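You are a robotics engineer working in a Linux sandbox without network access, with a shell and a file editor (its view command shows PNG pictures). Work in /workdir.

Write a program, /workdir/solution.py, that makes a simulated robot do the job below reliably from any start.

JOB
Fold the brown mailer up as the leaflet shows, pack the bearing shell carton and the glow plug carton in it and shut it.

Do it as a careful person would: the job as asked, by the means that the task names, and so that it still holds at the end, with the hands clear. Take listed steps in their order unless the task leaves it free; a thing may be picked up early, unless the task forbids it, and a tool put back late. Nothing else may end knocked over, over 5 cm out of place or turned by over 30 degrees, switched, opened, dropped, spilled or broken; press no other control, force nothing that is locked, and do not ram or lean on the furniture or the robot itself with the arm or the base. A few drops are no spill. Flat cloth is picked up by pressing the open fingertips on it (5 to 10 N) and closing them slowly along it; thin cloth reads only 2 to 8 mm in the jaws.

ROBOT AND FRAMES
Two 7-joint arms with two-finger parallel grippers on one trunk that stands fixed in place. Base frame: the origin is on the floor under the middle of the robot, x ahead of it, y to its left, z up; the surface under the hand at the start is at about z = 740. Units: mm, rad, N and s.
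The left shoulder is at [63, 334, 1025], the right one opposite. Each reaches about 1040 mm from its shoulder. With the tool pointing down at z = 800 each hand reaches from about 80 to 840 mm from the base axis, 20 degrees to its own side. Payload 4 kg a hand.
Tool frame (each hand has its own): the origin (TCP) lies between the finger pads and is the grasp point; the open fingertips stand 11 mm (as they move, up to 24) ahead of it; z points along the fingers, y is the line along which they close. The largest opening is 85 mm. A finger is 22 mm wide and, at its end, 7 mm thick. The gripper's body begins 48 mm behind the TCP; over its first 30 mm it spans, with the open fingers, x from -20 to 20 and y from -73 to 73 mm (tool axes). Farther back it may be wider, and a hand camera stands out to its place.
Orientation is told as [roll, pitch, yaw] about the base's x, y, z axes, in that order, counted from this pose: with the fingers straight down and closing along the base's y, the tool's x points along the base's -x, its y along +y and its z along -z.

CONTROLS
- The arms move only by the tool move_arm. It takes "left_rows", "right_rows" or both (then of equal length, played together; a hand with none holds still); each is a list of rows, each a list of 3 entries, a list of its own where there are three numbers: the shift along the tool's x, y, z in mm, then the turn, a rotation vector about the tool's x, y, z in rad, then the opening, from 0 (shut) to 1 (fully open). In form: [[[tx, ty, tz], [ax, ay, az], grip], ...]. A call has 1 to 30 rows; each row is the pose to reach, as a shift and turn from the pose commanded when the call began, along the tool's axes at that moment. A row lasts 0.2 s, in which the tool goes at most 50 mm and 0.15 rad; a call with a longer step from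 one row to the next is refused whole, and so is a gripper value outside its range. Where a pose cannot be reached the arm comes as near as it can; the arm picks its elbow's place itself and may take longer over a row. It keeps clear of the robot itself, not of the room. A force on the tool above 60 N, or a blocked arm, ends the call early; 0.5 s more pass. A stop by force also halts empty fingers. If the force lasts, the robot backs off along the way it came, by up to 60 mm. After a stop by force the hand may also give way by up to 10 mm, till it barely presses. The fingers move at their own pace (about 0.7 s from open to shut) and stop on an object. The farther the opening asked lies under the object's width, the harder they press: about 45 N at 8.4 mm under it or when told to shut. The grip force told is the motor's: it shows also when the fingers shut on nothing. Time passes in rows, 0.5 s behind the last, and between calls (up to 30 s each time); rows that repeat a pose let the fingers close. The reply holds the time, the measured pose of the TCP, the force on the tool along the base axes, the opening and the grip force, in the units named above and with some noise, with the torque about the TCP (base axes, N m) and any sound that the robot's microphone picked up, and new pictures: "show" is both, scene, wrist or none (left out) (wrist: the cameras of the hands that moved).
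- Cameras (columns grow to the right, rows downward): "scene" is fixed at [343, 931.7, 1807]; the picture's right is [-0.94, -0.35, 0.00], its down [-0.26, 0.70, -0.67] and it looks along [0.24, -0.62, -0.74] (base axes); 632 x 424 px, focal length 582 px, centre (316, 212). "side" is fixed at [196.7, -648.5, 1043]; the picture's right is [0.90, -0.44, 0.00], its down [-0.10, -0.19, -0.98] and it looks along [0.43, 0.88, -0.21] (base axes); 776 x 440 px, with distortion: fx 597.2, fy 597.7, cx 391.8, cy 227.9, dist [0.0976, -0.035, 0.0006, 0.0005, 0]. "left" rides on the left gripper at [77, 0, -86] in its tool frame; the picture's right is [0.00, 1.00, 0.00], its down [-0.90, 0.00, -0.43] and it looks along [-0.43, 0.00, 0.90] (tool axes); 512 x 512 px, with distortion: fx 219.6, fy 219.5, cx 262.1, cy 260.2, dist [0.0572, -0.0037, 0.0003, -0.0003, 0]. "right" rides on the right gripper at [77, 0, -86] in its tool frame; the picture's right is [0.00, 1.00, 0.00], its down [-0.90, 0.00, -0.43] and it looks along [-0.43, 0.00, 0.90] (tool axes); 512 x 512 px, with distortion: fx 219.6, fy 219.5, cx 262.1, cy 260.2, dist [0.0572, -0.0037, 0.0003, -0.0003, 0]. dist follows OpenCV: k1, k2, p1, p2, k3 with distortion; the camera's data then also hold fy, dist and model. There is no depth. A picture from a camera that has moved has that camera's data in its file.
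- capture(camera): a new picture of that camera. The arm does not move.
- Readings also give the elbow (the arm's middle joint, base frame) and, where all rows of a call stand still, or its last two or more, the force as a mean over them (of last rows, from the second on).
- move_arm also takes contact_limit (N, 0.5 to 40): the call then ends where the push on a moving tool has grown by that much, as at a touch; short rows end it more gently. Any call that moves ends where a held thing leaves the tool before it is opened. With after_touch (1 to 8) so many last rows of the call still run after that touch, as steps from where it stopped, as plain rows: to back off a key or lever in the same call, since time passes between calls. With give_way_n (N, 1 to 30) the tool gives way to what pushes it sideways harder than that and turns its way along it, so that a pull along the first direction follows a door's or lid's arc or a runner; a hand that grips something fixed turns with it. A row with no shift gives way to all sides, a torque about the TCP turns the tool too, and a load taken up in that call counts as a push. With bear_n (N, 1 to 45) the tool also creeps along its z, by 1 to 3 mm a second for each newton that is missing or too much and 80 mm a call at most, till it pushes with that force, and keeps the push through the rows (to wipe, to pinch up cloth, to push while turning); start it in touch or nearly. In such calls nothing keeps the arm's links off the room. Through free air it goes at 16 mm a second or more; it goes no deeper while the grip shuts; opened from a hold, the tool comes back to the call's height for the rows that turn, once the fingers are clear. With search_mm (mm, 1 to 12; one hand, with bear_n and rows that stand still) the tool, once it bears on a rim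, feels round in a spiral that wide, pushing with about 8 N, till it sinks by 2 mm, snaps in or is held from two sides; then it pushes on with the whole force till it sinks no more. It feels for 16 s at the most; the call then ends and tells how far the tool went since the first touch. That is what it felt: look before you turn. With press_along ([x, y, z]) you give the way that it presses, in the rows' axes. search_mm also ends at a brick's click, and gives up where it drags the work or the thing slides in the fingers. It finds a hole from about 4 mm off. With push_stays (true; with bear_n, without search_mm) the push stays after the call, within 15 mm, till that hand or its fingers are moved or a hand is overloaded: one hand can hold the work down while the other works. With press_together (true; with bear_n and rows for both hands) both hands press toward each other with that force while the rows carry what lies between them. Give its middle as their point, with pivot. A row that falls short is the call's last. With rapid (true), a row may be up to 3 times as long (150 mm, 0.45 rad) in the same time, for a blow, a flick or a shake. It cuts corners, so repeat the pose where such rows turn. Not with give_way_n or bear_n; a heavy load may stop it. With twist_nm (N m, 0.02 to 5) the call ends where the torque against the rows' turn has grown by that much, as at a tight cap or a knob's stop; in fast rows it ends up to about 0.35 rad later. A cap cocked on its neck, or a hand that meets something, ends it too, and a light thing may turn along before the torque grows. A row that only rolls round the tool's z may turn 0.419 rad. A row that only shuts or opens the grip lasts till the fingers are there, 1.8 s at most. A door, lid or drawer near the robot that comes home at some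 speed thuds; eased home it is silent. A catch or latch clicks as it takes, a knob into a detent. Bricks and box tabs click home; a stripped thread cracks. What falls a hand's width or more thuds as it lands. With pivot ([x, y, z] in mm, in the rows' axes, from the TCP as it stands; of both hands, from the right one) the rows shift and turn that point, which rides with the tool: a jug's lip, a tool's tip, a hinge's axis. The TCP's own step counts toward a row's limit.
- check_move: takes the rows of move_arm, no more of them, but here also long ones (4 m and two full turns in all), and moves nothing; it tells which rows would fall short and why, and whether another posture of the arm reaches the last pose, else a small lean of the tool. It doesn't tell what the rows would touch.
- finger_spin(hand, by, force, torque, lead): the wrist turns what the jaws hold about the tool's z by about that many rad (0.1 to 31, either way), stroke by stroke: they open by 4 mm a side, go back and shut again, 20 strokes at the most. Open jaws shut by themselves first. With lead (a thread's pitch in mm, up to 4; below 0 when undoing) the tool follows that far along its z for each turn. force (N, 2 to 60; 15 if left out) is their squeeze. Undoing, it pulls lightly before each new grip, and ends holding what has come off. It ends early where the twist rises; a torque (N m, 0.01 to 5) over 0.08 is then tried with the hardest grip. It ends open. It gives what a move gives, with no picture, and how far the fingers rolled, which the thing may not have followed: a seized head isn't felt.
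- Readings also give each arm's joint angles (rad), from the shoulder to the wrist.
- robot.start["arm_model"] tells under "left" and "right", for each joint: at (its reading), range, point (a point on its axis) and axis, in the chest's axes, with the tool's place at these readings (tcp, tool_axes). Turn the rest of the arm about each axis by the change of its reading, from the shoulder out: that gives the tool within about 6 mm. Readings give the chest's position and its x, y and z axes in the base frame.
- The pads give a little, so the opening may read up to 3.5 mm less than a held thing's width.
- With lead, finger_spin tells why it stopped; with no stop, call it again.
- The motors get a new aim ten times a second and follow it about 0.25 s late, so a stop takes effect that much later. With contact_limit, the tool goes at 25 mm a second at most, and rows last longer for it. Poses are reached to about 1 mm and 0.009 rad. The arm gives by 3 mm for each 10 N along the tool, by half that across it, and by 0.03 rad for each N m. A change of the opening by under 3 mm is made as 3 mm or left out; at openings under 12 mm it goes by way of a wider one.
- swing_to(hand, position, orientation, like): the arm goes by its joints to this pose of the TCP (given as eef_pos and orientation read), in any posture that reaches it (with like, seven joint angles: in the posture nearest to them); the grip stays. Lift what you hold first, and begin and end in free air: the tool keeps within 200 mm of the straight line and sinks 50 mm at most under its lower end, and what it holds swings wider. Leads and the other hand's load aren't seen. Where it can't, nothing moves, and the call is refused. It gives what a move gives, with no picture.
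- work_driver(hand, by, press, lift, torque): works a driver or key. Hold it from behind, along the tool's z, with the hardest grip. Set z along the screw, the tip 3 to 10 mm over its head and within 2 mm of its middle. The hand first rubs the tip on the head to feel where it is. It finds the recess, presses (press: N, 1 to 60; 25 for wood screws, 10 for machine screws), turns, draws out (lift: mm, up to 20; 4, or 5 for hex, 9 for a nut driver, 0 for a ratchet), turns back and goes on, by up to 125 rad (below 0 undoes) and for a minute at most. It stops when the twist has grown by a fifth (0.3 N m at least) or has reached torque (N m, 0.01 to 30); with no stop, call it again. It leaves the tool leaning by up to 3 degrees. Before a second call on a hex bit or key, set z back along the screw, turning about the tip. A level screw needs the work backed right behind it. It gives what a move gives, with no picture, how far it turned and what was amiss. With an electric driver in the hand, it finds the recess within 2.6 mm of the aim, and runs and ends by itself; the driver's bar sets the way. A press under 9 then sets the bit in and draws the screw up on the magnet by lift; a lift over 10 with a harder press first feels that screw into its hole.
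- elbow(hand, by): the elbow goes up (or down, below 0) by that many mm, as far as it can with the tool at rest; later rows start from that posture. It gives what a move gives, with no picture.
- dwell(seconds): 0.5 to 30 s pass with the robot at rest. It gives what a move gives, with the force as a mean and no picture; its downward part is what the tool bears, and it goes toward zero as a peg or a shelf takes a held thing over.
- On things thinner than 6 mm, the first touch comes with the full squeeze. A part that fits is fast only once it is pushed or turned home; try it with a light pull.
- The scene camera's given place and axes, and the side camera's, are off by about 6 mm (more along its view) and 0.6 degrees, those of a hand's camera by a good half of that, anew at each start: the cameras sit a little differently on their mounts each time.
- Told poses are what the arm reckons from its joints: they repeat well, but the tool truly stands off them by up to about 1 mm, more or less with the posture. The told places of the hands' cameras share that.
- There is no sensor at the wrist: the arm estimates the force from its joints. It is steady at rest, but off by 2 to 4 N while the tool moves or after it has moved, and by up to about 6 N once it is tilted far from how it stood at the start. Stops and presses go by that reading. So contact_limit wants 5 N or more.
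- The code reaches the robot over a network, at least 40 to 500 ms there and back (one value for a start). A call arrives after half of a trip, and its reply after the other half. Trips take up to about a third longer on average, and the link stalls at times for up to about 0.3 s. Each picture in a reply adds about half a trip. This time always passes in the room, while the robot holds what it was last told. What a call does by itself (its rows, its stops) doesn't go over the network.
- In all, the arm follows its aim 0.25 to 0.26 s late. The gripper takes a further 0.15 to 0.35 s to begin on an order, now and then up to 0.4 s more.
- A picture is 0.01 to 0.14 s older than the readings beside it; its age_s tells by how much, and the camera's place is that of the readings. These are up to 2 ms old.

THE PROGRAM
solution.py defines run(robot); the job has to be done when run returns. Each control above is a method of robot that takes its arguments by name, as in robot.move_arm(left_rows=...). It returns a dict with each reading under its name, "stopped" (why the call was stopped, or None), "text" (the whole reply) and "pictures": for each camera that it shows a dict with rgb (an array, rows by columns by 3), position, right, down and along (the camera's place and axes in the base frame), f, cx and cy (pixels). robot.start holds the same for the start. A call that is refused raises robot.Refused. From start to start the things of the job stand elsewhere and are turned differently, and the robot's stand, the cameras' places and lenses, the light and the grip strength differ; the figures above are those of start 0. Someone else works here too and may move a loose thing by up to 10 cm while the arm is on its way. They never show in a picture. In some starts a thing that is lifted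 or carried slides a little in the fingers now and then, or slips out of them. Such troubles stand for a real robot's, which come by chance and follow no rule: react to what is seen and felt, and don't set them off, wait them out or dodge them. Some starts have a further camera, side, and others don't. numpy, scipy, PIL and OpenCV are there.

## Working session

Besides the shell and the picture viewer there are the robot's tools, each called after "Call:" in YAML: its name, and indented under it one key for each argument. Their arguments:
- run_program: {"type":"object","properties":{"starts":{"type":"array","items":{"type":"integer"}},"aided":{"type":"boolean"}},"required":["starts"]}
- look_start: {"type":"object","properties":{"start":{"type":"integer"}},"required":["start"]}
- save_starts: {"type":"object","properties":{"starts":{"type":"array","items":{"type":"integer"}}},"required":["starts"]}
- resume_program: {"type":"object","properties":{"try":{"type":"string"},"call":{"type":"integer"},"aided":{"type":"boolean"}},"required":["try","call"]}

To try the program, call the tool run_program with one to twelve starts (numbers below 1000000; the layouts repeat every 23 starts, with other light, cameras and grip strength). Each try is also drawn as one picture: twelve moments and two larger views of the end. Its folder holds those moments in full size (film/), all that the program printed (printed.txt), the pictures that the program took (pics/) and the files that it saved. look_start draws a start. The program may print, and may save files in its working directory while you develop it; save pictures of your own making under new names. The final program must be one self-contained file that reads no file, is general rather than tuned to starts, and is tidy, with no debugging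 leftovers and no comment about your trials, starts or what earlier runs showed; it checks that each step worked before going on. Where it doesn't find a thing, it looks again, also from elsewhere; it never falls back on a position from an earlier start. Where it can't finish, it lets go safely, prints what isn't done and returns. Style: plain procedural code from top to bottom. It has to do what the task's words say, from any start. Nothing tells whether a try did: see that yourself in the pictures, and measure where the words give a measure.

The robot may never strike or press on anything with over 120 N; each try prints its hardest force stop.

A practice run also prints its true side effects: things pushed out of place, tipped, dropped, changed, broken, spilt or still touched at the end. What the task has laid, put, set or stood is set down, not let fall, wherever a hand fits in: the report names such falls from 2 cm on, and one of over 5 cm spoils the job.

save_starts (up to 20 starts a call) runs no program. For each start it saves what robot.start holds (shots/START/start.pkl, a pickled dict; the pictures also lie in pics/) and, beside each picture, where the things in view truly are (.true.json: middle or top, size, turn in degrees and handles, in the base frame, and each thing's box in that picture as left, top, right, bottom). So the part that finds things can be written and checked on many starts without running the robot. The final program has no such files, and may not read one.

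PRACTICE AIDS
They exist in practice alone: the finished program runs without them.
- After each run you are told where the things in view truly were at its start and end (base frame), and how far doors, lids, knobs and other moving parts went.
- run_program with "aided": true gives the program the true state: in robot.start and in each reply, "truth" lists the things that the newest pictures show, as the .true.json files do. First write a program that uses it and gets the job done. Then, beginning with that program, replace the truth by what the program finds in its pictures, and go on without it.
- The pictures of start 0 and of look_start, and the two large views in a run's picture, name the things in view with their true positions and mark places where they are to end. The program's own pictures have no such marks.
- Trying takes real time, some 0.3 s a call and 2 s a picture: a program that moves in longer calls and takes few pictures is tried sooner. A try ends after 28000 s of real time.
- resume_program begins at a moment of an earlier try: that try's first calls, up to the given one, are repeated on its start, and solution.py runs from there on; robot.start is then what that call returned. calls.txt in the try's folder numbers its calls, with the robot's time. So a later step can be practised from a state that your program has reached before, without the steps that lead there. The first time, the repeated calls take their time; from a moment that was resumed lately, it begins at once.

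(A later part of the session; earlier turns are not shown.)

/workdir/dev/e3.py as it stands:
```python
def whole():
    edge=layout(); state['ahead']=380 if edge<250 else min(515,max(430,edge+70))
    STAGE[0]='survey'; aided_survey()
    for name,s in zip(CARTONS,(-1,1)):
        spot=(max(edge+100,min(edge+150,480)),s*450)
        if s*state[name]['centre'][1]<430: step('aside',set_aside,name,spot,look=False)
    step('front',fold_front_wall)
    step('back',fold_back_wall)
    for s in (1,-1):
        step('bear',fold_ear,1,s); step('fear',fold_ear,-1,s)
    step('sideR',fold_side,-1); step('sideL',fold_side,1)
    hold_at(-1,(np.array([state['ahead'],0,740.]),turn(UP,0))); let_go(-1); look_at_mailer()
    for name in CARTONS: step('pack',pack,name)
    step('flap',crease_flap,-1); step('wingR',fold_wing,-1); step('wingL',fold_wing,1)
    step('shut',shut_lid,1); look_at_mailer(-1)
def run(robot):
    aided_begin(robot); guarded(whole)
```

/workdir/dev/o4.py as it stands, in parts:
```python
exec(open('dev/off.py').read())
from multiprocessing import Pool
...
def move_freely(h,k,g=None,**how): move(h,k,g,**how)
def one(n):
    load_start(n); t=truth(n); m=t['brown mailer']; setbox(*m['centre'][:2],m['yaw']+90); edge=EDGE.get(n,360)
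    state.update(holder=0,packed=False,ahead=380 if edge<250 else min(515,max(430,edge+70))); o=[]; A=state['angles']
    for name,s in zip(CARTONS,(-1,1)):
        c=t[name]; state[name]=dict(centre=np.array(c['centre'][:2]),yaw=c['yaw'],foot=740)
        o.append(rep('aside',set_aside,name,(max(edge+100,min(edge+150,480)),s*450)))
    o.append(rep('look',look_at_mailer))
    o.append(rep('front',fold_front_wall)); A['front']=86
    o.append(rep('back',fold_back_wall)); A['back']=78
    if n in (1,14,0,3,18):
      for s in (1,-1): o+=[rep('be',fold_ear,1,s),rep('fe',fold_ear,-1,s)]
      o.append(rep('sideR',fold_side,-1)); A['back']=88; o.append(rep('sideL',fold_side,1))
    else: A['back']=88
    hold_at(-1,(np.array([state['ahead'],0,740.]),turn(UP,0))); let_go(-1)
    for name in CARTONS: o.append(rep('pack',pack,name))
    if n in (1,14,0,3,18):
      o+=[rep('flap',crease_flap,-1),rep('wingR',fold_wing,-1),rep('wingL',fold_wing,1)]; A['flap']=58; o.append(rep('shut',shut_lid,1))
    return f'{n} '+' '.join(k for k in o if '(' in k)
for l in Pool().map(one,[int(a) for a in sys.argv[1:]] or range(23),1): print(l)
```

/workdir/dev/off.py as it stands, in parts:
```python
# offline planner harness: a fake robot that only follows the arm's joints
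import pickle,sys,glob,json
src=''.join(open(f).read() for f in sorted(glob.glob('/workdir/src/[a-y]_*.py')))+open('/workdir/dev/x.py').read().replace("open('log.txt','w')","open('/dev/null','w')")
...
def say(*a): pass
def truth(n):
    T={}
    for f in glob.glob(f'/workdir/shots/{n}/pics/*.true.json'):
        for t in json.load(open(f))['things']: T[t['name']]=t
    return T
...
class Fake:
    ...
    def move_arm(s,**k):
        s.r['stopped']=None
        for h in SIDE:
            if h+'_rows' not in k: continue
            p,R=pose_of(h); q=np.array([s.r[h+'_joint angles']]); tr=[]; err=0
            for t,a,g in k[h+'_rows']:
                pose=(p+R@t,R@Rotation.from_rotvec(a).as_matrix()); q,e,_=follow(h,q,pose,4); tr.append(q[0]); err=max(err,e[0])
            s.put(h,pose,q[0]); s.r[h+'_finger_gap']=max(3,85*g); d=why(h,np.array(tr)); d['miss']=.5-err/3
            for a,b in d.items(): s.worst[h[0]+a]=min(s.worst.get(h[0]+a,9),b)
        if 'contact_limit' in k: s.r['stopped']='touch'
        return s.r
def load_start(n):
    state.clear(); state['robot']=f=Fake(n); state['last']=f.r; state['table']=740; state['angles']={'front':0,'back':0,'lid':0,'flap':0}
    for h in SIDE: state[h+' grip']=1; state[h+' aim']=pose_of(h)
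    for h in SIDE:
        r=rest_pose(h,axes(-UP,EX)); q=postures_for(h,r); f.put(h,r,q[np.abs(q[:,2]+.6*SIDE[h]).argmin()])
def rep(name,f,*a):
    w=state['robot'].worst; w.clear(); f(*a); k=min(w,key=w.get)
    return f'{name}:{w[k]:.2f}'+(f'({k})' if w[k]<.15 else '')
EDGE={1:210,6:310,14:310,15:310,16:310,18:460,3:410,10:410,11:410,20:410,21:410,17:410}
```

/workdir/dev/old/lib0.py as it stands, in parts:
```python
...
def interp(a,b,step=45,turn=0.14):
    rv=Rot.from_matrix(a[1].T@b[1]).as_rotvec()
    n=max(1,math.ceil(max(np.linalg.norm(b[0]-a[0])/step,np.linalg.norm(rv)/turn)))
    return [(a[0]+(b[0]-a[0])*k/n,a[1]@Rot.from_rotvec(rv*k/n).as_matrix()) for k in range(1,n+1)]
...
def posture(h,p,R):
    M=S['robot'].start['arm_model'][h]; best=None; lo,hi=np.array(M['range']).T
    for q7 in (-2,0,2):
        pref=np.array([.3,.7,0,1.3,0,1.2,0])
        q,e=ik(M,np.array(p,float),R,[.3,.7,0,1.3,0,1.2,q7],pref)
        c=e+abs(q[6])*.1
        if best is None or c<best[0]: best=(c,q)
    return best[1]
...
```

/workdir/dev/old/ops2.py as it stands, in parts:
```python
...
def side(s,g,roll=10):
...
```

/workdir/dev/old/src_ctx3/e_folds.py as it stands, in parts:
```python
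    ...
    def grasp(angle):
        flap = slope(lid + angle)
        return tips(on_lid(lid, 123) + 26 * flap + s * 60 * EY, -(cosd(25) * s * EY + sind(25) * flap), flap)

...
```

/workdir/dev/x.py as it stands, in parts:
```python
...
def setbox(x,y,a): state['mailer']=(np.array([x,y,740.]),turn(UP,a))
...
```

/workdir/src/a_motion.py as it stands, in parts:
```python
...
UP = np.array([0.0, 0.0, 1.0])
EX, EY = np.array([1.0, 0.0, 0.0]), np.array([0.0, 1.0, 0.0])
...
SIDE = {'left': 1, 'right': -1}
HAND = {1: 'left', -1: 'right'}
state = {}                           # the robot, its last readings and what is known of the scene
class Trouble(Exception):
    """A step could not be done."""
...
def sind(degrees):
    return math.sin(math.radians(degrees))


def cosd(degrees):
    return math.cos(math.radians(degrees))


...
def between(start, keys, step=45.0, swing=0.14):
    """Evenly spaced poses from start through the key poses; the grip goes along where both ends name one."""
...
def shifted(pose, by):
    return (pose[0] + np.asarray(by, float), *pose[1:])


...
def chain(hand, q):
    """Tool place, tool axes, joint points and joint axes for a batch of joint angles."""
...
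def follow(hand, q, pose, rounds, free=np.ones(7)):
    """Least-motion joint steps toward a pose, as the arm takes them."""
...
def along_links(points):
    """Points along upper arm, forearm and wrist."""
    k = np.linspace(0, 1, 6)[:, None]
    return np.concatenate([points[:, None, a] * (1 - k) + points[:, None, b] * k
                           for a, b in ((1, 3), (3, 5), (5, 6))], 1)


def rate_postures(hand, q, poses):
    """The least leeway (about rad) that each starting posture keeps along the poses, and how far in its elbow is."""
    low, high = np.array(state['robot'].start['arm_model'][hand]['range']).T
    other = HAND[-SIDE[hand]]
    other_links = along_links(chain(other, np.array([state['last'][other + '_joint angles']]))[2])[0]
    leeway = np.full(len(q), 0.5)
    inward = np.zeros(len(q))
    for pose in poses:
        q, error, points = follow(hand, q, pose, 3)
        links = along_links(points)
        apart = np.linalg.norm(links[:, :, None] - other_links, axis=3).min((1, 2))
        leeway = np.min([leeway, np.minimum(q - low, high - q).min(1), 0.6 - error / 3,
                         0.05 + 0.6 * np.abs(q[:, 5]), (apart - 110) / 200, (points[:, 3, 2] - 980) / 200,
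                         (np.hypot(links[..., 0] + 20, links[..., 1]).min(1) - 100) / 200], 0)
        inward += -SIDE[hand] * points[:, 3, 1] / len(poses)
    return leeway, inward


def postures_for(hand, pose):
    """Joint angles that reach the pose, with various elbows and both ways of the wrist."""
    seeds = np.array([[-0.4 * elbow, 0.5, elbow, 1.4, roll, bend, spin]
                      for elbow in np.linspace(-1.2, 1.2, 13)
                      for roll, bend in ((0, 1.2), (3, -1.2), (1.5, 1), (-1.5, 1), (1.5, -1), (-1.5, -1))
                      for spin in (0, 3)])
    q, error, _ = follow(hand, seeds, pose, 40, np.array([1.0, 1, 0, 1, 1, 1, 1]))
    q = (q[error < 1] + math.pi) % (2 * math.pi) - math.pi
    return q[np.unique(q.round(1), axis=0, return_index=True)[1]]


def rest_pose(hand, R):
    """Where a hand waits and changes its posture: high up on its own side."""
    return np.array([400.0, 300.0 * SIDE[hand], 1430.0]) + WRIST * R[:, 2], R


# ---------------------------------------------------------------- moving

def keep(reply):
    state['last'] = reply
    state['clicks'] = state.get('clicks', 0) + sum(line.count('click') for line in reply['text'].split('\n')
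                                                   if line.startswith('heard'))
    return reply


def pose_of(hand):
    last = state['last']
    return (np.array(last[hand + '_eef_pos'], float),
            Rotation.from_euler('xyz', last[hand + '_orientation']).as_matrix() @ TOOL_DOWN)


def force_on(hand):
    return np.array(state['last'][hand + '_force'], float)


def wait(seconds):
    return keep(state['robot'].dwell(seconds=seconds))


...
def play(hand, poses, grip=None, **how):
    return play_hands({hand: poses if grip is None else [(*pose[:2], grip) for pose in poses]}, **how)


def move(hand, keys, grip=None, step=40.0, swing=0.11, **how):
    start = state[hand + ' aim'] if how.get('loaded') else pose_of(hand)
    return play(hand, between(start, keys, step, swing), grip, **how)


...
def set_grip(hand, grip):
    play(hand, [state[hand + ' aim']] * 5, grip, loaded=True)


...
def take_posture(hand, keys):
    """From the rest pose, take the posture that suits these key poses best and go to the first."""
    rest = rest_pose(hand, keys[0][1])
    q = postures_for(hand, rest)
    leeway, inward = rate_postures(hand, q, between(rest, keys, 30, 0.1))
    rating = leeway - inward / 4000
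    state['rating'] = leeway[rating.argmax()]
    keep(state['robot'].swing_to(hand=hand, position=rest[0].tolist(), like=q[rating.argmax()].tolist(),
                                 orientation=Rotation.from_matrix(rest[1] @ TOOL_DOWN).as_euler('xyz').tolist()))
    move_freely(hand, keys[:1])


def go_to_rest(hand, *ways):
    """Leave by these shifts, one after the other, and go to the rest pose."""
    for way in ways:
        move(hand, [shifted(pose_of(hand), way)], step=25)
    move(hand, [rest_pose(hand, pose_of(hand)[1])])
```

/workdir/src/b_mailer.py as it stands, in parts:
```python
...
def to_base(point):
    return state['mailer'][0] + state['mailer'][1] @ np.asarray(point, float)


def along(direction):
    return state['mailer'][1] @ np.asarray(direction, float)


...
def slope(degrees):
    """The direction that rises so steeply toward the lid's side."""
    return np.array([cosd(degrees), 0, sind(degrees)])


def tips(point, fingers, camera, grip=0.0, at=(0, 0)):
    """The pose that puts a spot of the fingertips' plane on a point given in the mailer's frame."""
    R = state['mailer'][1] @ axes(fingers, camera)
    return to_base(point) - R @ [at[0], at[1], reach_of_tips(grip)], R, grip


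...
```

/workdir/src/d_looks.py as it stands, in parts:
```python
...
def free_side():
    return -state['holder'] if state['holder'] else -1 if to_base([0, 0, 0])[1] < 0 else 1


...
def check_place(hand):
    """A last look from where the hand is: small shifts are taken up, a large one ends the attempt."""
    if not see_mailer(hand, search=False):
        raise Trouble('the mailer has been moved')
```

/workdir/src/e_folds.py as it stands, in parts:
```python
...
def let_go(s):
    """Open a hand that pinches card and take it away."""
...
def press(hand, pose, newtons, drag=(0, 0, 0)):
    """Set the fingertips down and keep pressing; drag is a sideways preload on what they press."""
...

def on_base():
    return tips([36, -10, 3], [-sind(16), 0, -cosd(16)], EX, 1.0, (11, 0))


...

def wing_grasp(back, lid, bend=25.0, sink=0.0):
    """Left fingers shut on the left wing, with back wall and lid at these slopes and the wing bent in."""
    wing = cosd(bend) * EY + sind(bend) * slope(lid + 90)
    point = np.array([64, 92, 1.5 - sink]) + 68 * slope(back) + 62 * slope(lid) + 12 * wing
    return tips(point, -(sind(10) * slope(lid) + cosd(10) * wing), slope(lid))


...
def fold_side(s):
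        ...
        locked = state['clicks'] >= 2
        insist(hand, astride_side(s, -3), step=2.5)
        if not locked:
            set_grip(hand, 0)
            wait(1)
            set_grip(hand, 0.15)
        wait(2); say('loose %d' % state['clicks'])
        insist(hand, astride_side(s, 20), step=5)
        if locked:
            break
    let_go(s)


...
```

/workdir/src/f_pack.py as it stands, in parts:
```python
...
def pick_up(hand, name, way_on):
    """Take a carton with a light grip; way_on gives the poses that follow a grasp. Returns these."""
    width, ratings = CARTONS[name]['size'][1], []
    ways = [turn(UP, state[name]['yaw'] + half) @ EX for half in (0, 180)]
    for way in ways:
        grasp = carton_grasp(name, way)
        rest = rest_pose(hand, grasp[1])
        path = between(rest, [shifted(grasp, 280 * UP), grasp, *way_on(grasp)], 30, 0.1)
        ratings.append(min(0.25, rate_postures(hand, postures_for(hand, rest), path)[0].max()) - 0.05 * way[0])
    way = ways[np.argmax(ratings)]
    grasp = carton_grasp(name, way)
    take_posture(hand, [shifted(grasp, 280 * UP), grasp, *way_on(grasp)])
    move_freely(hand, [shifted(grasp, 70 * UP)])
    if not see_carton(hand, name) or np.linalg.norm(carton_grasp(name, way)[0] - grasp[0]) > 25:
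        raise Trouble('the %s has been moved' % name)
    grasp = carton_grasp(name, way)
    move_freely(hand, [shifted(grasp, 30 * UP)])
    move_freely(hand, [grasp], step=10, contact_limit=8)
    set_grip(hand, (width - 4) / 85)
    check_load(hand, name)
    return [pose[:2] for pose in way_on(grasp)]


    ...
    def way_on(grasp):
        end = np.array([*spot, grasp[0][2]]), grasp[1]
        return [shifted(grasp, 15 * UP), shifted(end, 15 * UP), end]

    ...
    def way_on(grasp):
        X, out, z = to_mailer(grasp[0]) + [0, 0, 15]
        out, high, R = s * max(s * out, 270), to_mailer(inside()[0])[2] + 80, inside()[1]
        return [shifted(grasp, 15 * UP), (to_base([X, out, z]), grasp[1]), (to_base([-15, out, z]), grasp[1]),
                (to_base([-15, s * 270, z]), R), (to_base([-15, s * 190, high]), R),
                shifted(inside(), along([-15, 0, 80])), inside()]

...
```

```bash
cd /workdir && python - <<'E'
a=open('dev/off.py').read()
a=a.replace("for a,b in d.items(): s.worst[h[0]+a]=min(s.worst.get(h[0]+a,9),b)","""st='>'.join(f.name for f in traceback.extract_stack() if f.name not in('play','play_hands','move','move_arm','rep','one','move_freely','<module>') and 'multiprocessing' not in f.filename)[-34:]
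            for a,b in d.items(): s.worst[h[0]+a+' '+st]=min(s.worst.get(h[0]+a+' '+st,9),b)""").replace("import pickle,","import traceback,pickle,").replace("if w[k]<.15","if w[k]<.12")
open('dev/off.py','w').write(a)
a=open('src/e_folds.py').read()
i=a.index('def on_base'); j=a.index('def wing_grasp')
a=a[:i]+'''def on_base(s):
    return tips([36, s * 10, 3], [-sind(10), 0, -cosd(10)], EX, 1.0, (11, 0))


def behind_front_wall(s, angle):
    """Shut fingers against the outside of the front wall, which is bent that far."""
    wall, lean = slope(180 - angle), min(20, 5 + (angle - 90) / 2)
    point = np.array([-64, s * 25, 1.5]) + np.interp(angle, [90, 100], [50, 45]) * wall + 1.5 * slope(270 - angle)
    return tips(point, [sind(lean), 0, -cosd(lean)], -EX, 0, (-11, 0))


def before_front_edge(s, X, z):
    return tips([X, s * 25, z], -UP, -EX, 0, (-11, 0))


def front_sweep(s):
    return [before_front_edge(s, -100, 56), before_front_edge(s, -80, 56),
            *(behind_front_wall(s, angle) for angle in (90, *np.linspace(100, 143, 6)))]


def lift_front_edge(s, angle):
    """Push against the cut edge of the front wall, toward its crease, and take the edge up by friction."""
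    hand, start = HAND[s], before_front_edge(s, -72 - 68 * cosd(angle), 0)
    move_freely(hand, [shifted(start, 10 * UP)])
    move(hand, [shifted(start, -8 * UP)], step=5, contact_limit=6); say('on table')
    push = 20 - force_on(hand) @ along(EX)
    if not move(hand, [shifted(pose_of(hand), along([16, 0, 0.5]))], step=3, contact_limit=7):
        raise Trouble('the front edge was not met')
    R = start[1]
    play(hand, [pose_of(hand)] * 4, bear_n=push, press_along=(R.T @ along(slope(-angle))).tolist())
    for low in np.arange(angle, 50, 10):
        p = pose_of(hand)[0] - 68 * along(slope(180 - low))
        arc = np.linspace(low, low + 10, 8 if low == angle else 4)[1:]
        play(hand, [(p + 68 * along(slope(180 - a)), R) for a in arc],
             bear_n=push, press_along=(R.T @ along(slope(-low - 10))).tolist())
    say('lifted')


def fold_front_wall():
    """One hand pins the base; the other lifts the wall and bends it so far that it springs back upright."""
    s = 1 if to_base([-400, 0, 0])[1] > 0 else -1
    hand, other, angle = HAND[s], HAND[-s], max(0, state['angles']['front'])
    take_posture(other, [shifted(on_base(s), 200 * UP), on_base(s)])
    move_freely(other, [shifted(on_base(s), 80 * UP)])
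    check_place(other)
    press(other, on_base(s), 40, -11 * EX)
    start = before_front_edge(s, -72 - 68 * cosd(angle), 0)
    take_posture(hand, [shifted(start, 200 * UP), start, *front_sweep(s)])
    check_place(hand)
    if angle < 55:
        lift_front_edge(s, angle)
    else:
        move_freely(hand, [before_front_edge(s, -125, 56)])
    sweep = front_sweep(s)
    move_freely(hand, sweep, step=8)
    wait(6)
    move(hand, [*sweep[-2:2:-1], before_front_edge(s, -100, 50)], step=10)
    go_to_rest(hand, 150 * UP)
    go_to_rest(other, 25 * UP, 200 * UP)


'''+a[j:]
a=a.replace("""        if locked:
            break
    let_go(s)""","""        if locked:
            break
    set_grip(hand, 0.3)
    go_to_rest(hand, 75 * UP, along([0, s * 60, 110]))""")
open('src/e_folds.py','w').write(a)
a=open('src/d_looks.py').read()
a=a.replace("-1 if to_base([0, 0, 0])[1] < 0 else 1","1 if to_base([-400, 0, 0])[1] < 0 else -1")
open('src/d_looks.py','w').write(a)
E
sed -i "s/return f'{n} '+' '.join/return f'{n} '+'; '.join/" dev/o4.py; time python dev/o4.py
```

```text
0 front:-13.17(rmiss fold_front_wall>take_posture); be:0.11(rq5 fold_ear>hold_at>let_go>go_to_rest); sideR:0.12(rmast fold_side>go_to_rest); sideL:0.12(lmast fold_side>go_to_rest); pack:0.04(rq5 pack>go_to_rest)
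1 aside:0.07(rq4 set_aside>pick_up>set_grip); front:0.02(rq5 fold_front_wall>go_to_rest); back:0.12(rmast fold_back_wall); be:0.08(lmiss fold_ear); be:0.06(rmiss fold_ear); sideR:-0.24(rq5 fold_side>go_to_rest); sideL:-0.24(lq5 fold_side>go_to_rest)
2 back:0.07(rq5 ld_at>take_front_wall>take_posture)
3 front:0.10(rq5 fold_front_wall>go_to_rest)
4 front:0.10(rq5 fold_front_wall>go_to_rest)
5 front:-13.37(rmiss fold_front_wall>go_to_rest); pack:-0.00(lq5 pack>go_to_rest)
6 front:0.08(lq5 fold_front_wall>go_to_rest); pack:0.03(rq5 pack>go_to_rest)
7 
8 front:-13.43(rmiss fold_front_wall>go_to_rest); pack:0.01(lq5 pack>go_to_rest)
9 back:0.07(rq5 ld_at>take_front_wall>take_posture)
10 aside:0.08(lq5 set_aside>go_to_rest); front:0.10(rq5 fold_front_wall>go_to_rest)
11 front:-34.81(rmiss fold_front_wall>take_posture)
12 front:-15.76(rmiss fold_front_wall>take_posture)
13 pack:0.03(lq5 pack>go_to_rest)
14 front:0.04(rq7 fold_front_wall>go_to_rest); sideR:0.12(rmast fold_side>go_to_rest); sideL:0.12(lmast fold_side>go_to_rest)
15 front:0.07(lq5 fold_front_wall>go_to_rest)
16 
17 front:-10.80(rmiss fold_front_wall>take_posture)
18 front:-13.07(rmiss fold_front_wall>take_posture); back:0.09(lq7 fold_back_wall); sideR:0.03(rq1 fold_side); sideL:0.03(lq1 fold_side); pack:0.01(rq5 pack>go_to_rest)
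19 back:0.06(rq5 ld_at>take_front_wall>take_posture)
20 front:0.11(rq5 fold_front_wall>go_to_rest); pack:0.10(lq7 pack>go_to_rest)
21 front:0.10(rq5 fold_front_wall>go_to_rest); pack:0.10(lq7 pack>go_to_rest)
22 front:0.10(rq5 fold_front_wall>go_to_rest)
real	0m55.357s
user	1m46.686s
sys	0m0.358s
```

```bash
cd /workdir && python - <<'E'
a=open('src/a_motion.py').read()
i=a.index('def rate_postures'); j=a.index('def postures_for')
a=a[:i]+a[j:]
a=a.replace('''# ---------------------------------------------------------------- moving
''','''def best_posture(hand, keys, other_angles=None):
    """The posture at rest that keeps most leeway (about rad) along the key poses: leeway, posture, last posture."""
    low, high = np.array(state['robot'].start['arm_model'][hand]['range']).T
    other = HAND[-SIDE[hand]]
    other_angles = state['last'][other + '_joint angles'] if other_angles is None else other_angles
    other_links = along_links(chain(other, np.array([other_angles]))[2])[0]
    rest = rest_pose(hand, keys[0][1])
    q = at_rest = postures_for(hand, rest)
    leeway, inward, poses = np.full(len(q), 0.5), np.zeros(len(q)), between(rest, keys, 30, 0.1)
    for pose in poses:
        q, error, points = follow(hand, q, pose, 3)
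        links = along_links(points)
        apart = np.linalg.norm(links[:, :, None] - other_links, axis=3).min((1, 2))
        leeway = np.min([leeway, np.minimum(q - low, high - q).min(1), 0.6 - error / 3,
                         0.05 + 0.6 * np.abs(q[:, 5]), (apart - 110) / 200, (points[:, 3, 2] - 980) / 200,
                         (np.hypot(links[..., 0] + 20, links[..., 1]).min(1) - 100) / 200], 0)
        inward += -SIDE[hand] * points[:, 3, 1] / len(poses)
    best = (leeway - inward / 4000).argmax()
    return leeway[best], at_rest[best], q[best]


# ---------------------------------------------------------------- moving
''')
i=a.index("    q = postures_for(hand, rest)\n    leeway, inward = rate"); j=a.index("    keep(state['robot'].swing_to")
a=a[:i]+"    state['rating'], posture, _ = best_posture(hand, keys)\n"+a[j:]
a=a.replace("like=q[rating.argmax()].tolist()","like=posture.tolist()")
open('src/a_motion.py','w').write(a)
a=open('src/f_pack.py').read()
a=a.replace('''        rest = rest_pose(hand, grasp[1])
        path = between(rest, [shifted(grasp, 280 * UP), grasp, *way_on(grasp)], 30, 0.1)
        ratings.append(min(0.25, rate_postures(hand, postures_for(hand, rest), path)[0].max()) - 0.05 * way[0])
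''','''        leeway = best_posture(hand, [shifted(grasp, 280 * UP), grasp, *way_on(grasp)])[0]
        ratings.append(min(0.25, leeway) - 0.05 * way[0])
''')
open('src/f_pack.py','w').write(a)
a=open('src/e_folds.py').read()
i=a.index("    s = 1 if to_base([-400, 0, 0])[1] > 0 else -1\n    hand, other, angle"); j=a.index("    check_place(hand)\n    if angle < 55")
a=a[:i]+'''    def pinning(s):
        return [shifted(on_base(s), [-50, 0, 110]), shifted(on_base(s), 40 * UP), on_base(s)]

    def lifting(s):
        start = before_front_edge(s, -72 - 68 * cosd(angle), 0)
        return [shifted(start, 160 * UP), start, *front_sweep(s)]

    def leeway(s):
        pin = best_posture(HAND[-s], pinning(s))
        return min(pin[0], best_posture(HAND[s], lifting(s), pin[2])[0])

    angle = max(0, state['angles']['front'])
    s = max((-1, 1), key=leeway)
    hand, other = HAND[s], HAND[-s]
    take_posture(other, pinning(s))
    check_place(other)
    move_freely(other, pinning(s)[1:2])
    press(other, on_base(s), 40, -11 * EX)
    take_posture(hand, lifting(s))
'''+a[j:]
a=a.replace("go_to_rest(other, 25 * UP, 200 * UP)","go_to_rest(other, 25 * UP, [-20, 0, 100])")
open('src/e_folds.py','w').write(a)
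E
sed -i "s/    k=min(w,key=w.get)/X/; s/f(\*a); k=min(w,key=w.get)/f(*a); k=min((k for k in w if 'go_to_rest' not in k or 'miss' in k),key=w.get)/" dev/off.py; time python dev/o4.py
```

```text
0 front:0.07(lapart fold_front_wall)
1 aside:0.07(rq4 set_aside>pick_up>set_grip); front:0.08(lapart fold_front_wall); back:0.12(rmast fold_back_wall); be:0.08(lmiss fold_ear); be:0.06(rmiss fold_ear); sideR:0.07(rmiss fold_side>go_to_rest); sideL:0.09(rq4 fold_side>hold_to>insist)
2 back:0.07(rq5 ld_at>take_front_wall>take_posture)
3 
4 
5 front:0.03(rapart fold_front_wall)
6 front:0.11(lq5 fold_front_wall>take_posture)
7 
8 front:0.06(rapart fold_front_wall)
9 back:0.07(rq5 ld_at>take_front_wall>take_posture)
10 aside:0.11(lq6 set_aside>pick_up>take_posture)
11 
12 front:-0.16(rapart fold_front_wall)
13 
14 
15 
16 
17 
18 front:-0.14(rapart fold_front_wall); back:0.09(lq7 fold_back_wall); sideR:0.03(rq1 fold_side); sideL:0.03(lq1 fold_side)
19 back:0.06(rq5 ld_at>take_front_wall>take_posture)
20 
21 
22 
real	1m4.705s
user	2m6.914s
sys	0m0.339s
```

```bash
cd /workdir && sed -i 's|best = (leeway - inward / 4000).argmax()|best = (np.minimum(leeway, 0.25) - inward / 3000).argmax()|' src/a_motion.py && cat > dev/o5.py <<'E'
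exec(open('dev/off.py').read())
from multiprocessing import Pool
def one(n):
    load_start(n); t=truth(n); m=t['brown mailer']; setbox(*m['centre'][:2],m['yaw']+90); o=f'{n} '
    for s in (-1,1):
        pin=best_posture(HAND[-s],[shifted(on_base(s), [-50, 0, 110]), shifted(on_base(s), 40 * UP), on_base(s)])
        st=before_front_edge(s,-140,0); keys=[shifted(st, 160 * UP), st, *front_sweep(s)]
        b=best_posture(HAND[s],keys,pin[2]); b2=best_posture(HAND[s],keys[:2],pin[2]); 
        o+=f' s={s}: pin {pin[0]:.2f} el {chain(HAND[-s],pin[2][None])[2][0,3].round()} push {b[0]:.2f} {b2[0]:.2f} |'
    return o
for l in Pool().map(one,[0,2,5,6,7,8,9,12,18,19,1,11,14],1): print(l)
E
python dev/o5.py
```

```text
0  s=-1: pin 0.38 el [ 437.  337. 1211.] push 0.06 0.24 | s=1: pin 0.11 el [ 399.  -86. 1075.] push 0.21 0.32 |
2  s=-1: pin 0.37 el [ 443.  273. 1190.] push -0.10 0.03 | s=1: pin 0.43 el [ 436. -183. 1145.] push 0.21 0.29 |
5  s=-1: pin 0.38 el [ 447.  316. 1190.] push 0.11 0.32 | s=1: pin -3.21 el [ 376.  -52. 1033.] push 0.02 0.19 |
6  s=-1: pin 0.37 el [ 434.  233. 1191.] push 0.13 0.34 | s=1: pin 0.40 el [ 435. -240. 1193.] push 0.10 0.10 |
7  s=-1: pin 0.37 el [ 441.  292. 1200.] push -0.05 0.08 | s=1: pin 0.42 el [ 430. -163. 1136.] push 0.21 0.32 |
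8  s=-1: pin 0.38 el [ 449.  307. 1183.] push 0.13 0.30 | s=1: pin -3.95 el [ 399.  -83. 1054.] push 0.04 0.24 |
9  s=-1: pin 0.37 el [ 440.  288. 1201.] push -0.08 0.04 | s=1: pin 0.43 el [ 431. -170. 1143.] push 0.21 0.32 |
12  s=-1: pin 0.38 el [ 441.  336. 1204.] push -0.06 0.08 | s=1: pin -3.53 el [378. -56. 996.] push 0.18 0.32 |
18  s=-1: pin 0.36 el [ 457.  239. 1133.] push -0.07 0.06 | s=1: pin -3.45 el [ 420. -113. 1037.] push 0.12 0.15 |
19  s=-1: pin 0.37 el [ 438.  266. 1198.] push -0.05 0.09 | s=1: pin 0.43 el [ 435. -202. 1167.] push 0.21 0.24 |
1  s=-1: pin 0.44 el [ 398.  281. 1270.] push 0.05 0.05 | s=1: pin 0.37 el [ 401. -187. 1226.] push 0.19 0.31 |
11  s=-1: pin 0.41 el [ 439.  383. 1200.] push 0.12 0.12 | s=1: pin -27.47 el [ 372.  -49. 1007.] push -0.09 0.06 |
14  s=-1: pin 0.40 el [ 422.  295. 1236.] push 0.12 0.12 | s=1: pin 0.37 el [ 420. -182. 1186.] push 0.21 0.39 |
```

```bash
cd /workdir && python - <<'E'
a=open('src/e_folds.py').read()
a=a.replace("""    return tips(point, [sind(lean), 0, -cosd(lean)], -EX, 0, (-11, 0))""","""    return tips(point, [sind(lean), -s * sind(lean), -cosd(lean)], [-cosd(lean), 0, -sind(lean)], 0, (-11, 0))""")
open('src/e_folds.py','w').write(a)
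E
python dev/o5.py; ./mk dev/aided.py dev/e3.py
```

```text
0  s=-1: pin 0.38 el [ 437.  337. 1211.] push 0.06 0.24 | s=1: pin 0.11 el [ 399.  -86. 1075.] push 0.22 0.32 |
2  s=-1: pin 0.37 el [ 443.  273. 1190.] push -0.10 0.03 | s=1: pin 0.43 el [ 436. -183. 1145.] push 0.22 0.29 |
5  s=-1: pin 0.38 el [ 447.  316. 1190.] push 0.11 0.32 | s=1: pin -3.21 el [ 376.  -52. 1033.] push 0.02 0.19 |
6  s=-1: pin 0.37 el [ 434.  233. 1191.] push 0.13 0.34 | s=1: pin 0.40 el [ 435. -240. 1193.] push 0.06 0.10 |
7  s=-1: pin 0.37 el [ 441.  292. 1200.] push -0.05 0.08 | s=1: pin 0.42 el [ 430. -163. 1136.] push 0.22 0.32 |
8  s=-1: pin 0.38 el [ 449.  307. 1183.] push 0.13 0.30 | s=1: pin -3.95 el [ 399.  -83. 1054.] push 0.04 0.24 |
9  s=-1: pin 0.37 el [ 440.  288. 1201.] push -0.08 0.04 | s=1: pin 0.43 el [ 431. -170. 1143.] push 0.22 0.32 |
12  s=-1: pin 0.38 el [ 441.  336. 1204.] push -0.06 0.08 | s=1: pin -3.53 el [378. -56. 996.] push 0.19 0.32 |
18  s=-1: pin 0.36 el [ 457.  239. 1133.] push -0.07 0.06 | s=1: pin -3.45 el [ 420. -113. 1037.] push 0.12 0.15 |
19  s=-1: pin 0.37 el [ 438.  266. 1198.] push -0.05 0.09 | s=1: pin 0.43 el [ 435. -202. 1167.] push 0.22 0.24 |
1  s=-1: pin 0.44 el [ 398.  281. 1270.] push 0.05 0.05 | s=1: pin 0.37 el [ 401. -187. 1226.] push 0.13 0.31 |
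11  s=-1: pin 0.41 el [ 439.  383. 1200.] push 0.12 0.12 | s=1: pin -27.47 el [ 372.  -49. 1007.] push -0.09 0.06 |
14  s=-1: pin 0.40 el [ 422.  295. 1236.] push 0.00 0.12 | s=1: pin 0.37 el [ 420. -182. 1186.] push 0.06 0.39 |
ok
```

```bash
cd /workdir && python - <<'E'
a=open('src/e_folds.py').read()
i=a.index('def behind_front_wall'); j=a.index('def lift_front_edge')
a=a[:i]+'''def before_front_wall(s, X, z, lean=0.0, aside=0.0):
    """Shut fingers with their flat side toward the lid; they may lean back, and aside to their own side."""
    return tips([X, s * 25, z], [sind(lean), -s * sind(aside), -cosd(lean)], -slope(lean), 0, (-11, 0))


def front_sweep(s, aside):
    """The fingers' way from behind the half-raised front wall to where it is bent far in."""
    poses = [before_front_wall(s, -100, 56, 0, aside / 2), before_front_wall(s, -80, 56, 0, aside)]
    for angle in (90, *np.linspace(100, 143, 6)):
        X, _, z = [-64, 0, 1.5] + np.interp(angle, [90, 100], [50, 45]) * slope(180 - angle) + 1.5 * slope(270 - angle)
        poses.append(before_front_wall(s, X, z, min(20, angle / 2 - 40), aside))
    return poses


'''+a[j:]
a=a.replace('before_front_edge','before_front_wall')
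a=a.replace('''    def lifting(s):
        start = before_front_wall(s, -72 - 68 * cosd(angle), 0)
        return [shifted(start, 160 * UP), start, *front_sweep(s)]

    def leeway(s):
        pin = best_posture(HAND[-s], pinning(s))
        return min(pin[0], best_posture(HAND[s], lifting(s), pin[2])[0])
''','''    def lifting(s, aside):
        start = before_front_wall(s, -72 - 68 * cosd(angle), 0)
        return [shifted(start, 160 * UP), start, *front_sweep(s, aside)]

    def leeway(way):
        pin = best_posture(HAND[-way[0]], pinning(way[0]))
        return min(pin[0], best_posture(HAND[way[0]], lifting(*way), pin[2])[0])
''').replace("s = max((-1, 1), key=leeway)","s, aside = max(((-1, 0), (1, 0), (-1, 18), (1, 18)), key=leeway)").replace("take_posture(hand, lifting(s))","take_posture(hand, lifting(s, aside))").replace("sweep = front_sweep(s)","sweep = front_sweep(s, aside)").replace("*sweep[-2:2:-1], before_front_wall(s, -100, 50)]","*sweep[-2:2:-1], before_front_wall(s, -100, 50, 0, aside)]")
open('src/e_folds.py','w').write(a)
E
python dev/o4.py 0 5 8 12 18 14 6 | cut -c1-60; ./mk dev/aided.py dev/e3.py
```

```text
0 front:0.09(rapart fold_front_wall>lift_front_edge)
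5 
8 
12 front:-0.01(rapart fold_front_wall>lift_front_edge)
18 front:-0.02(rapart fold_front_wall>lift_front_edge); back
14 
6 front:0.10(rapart fold_front_wall)
ok
```

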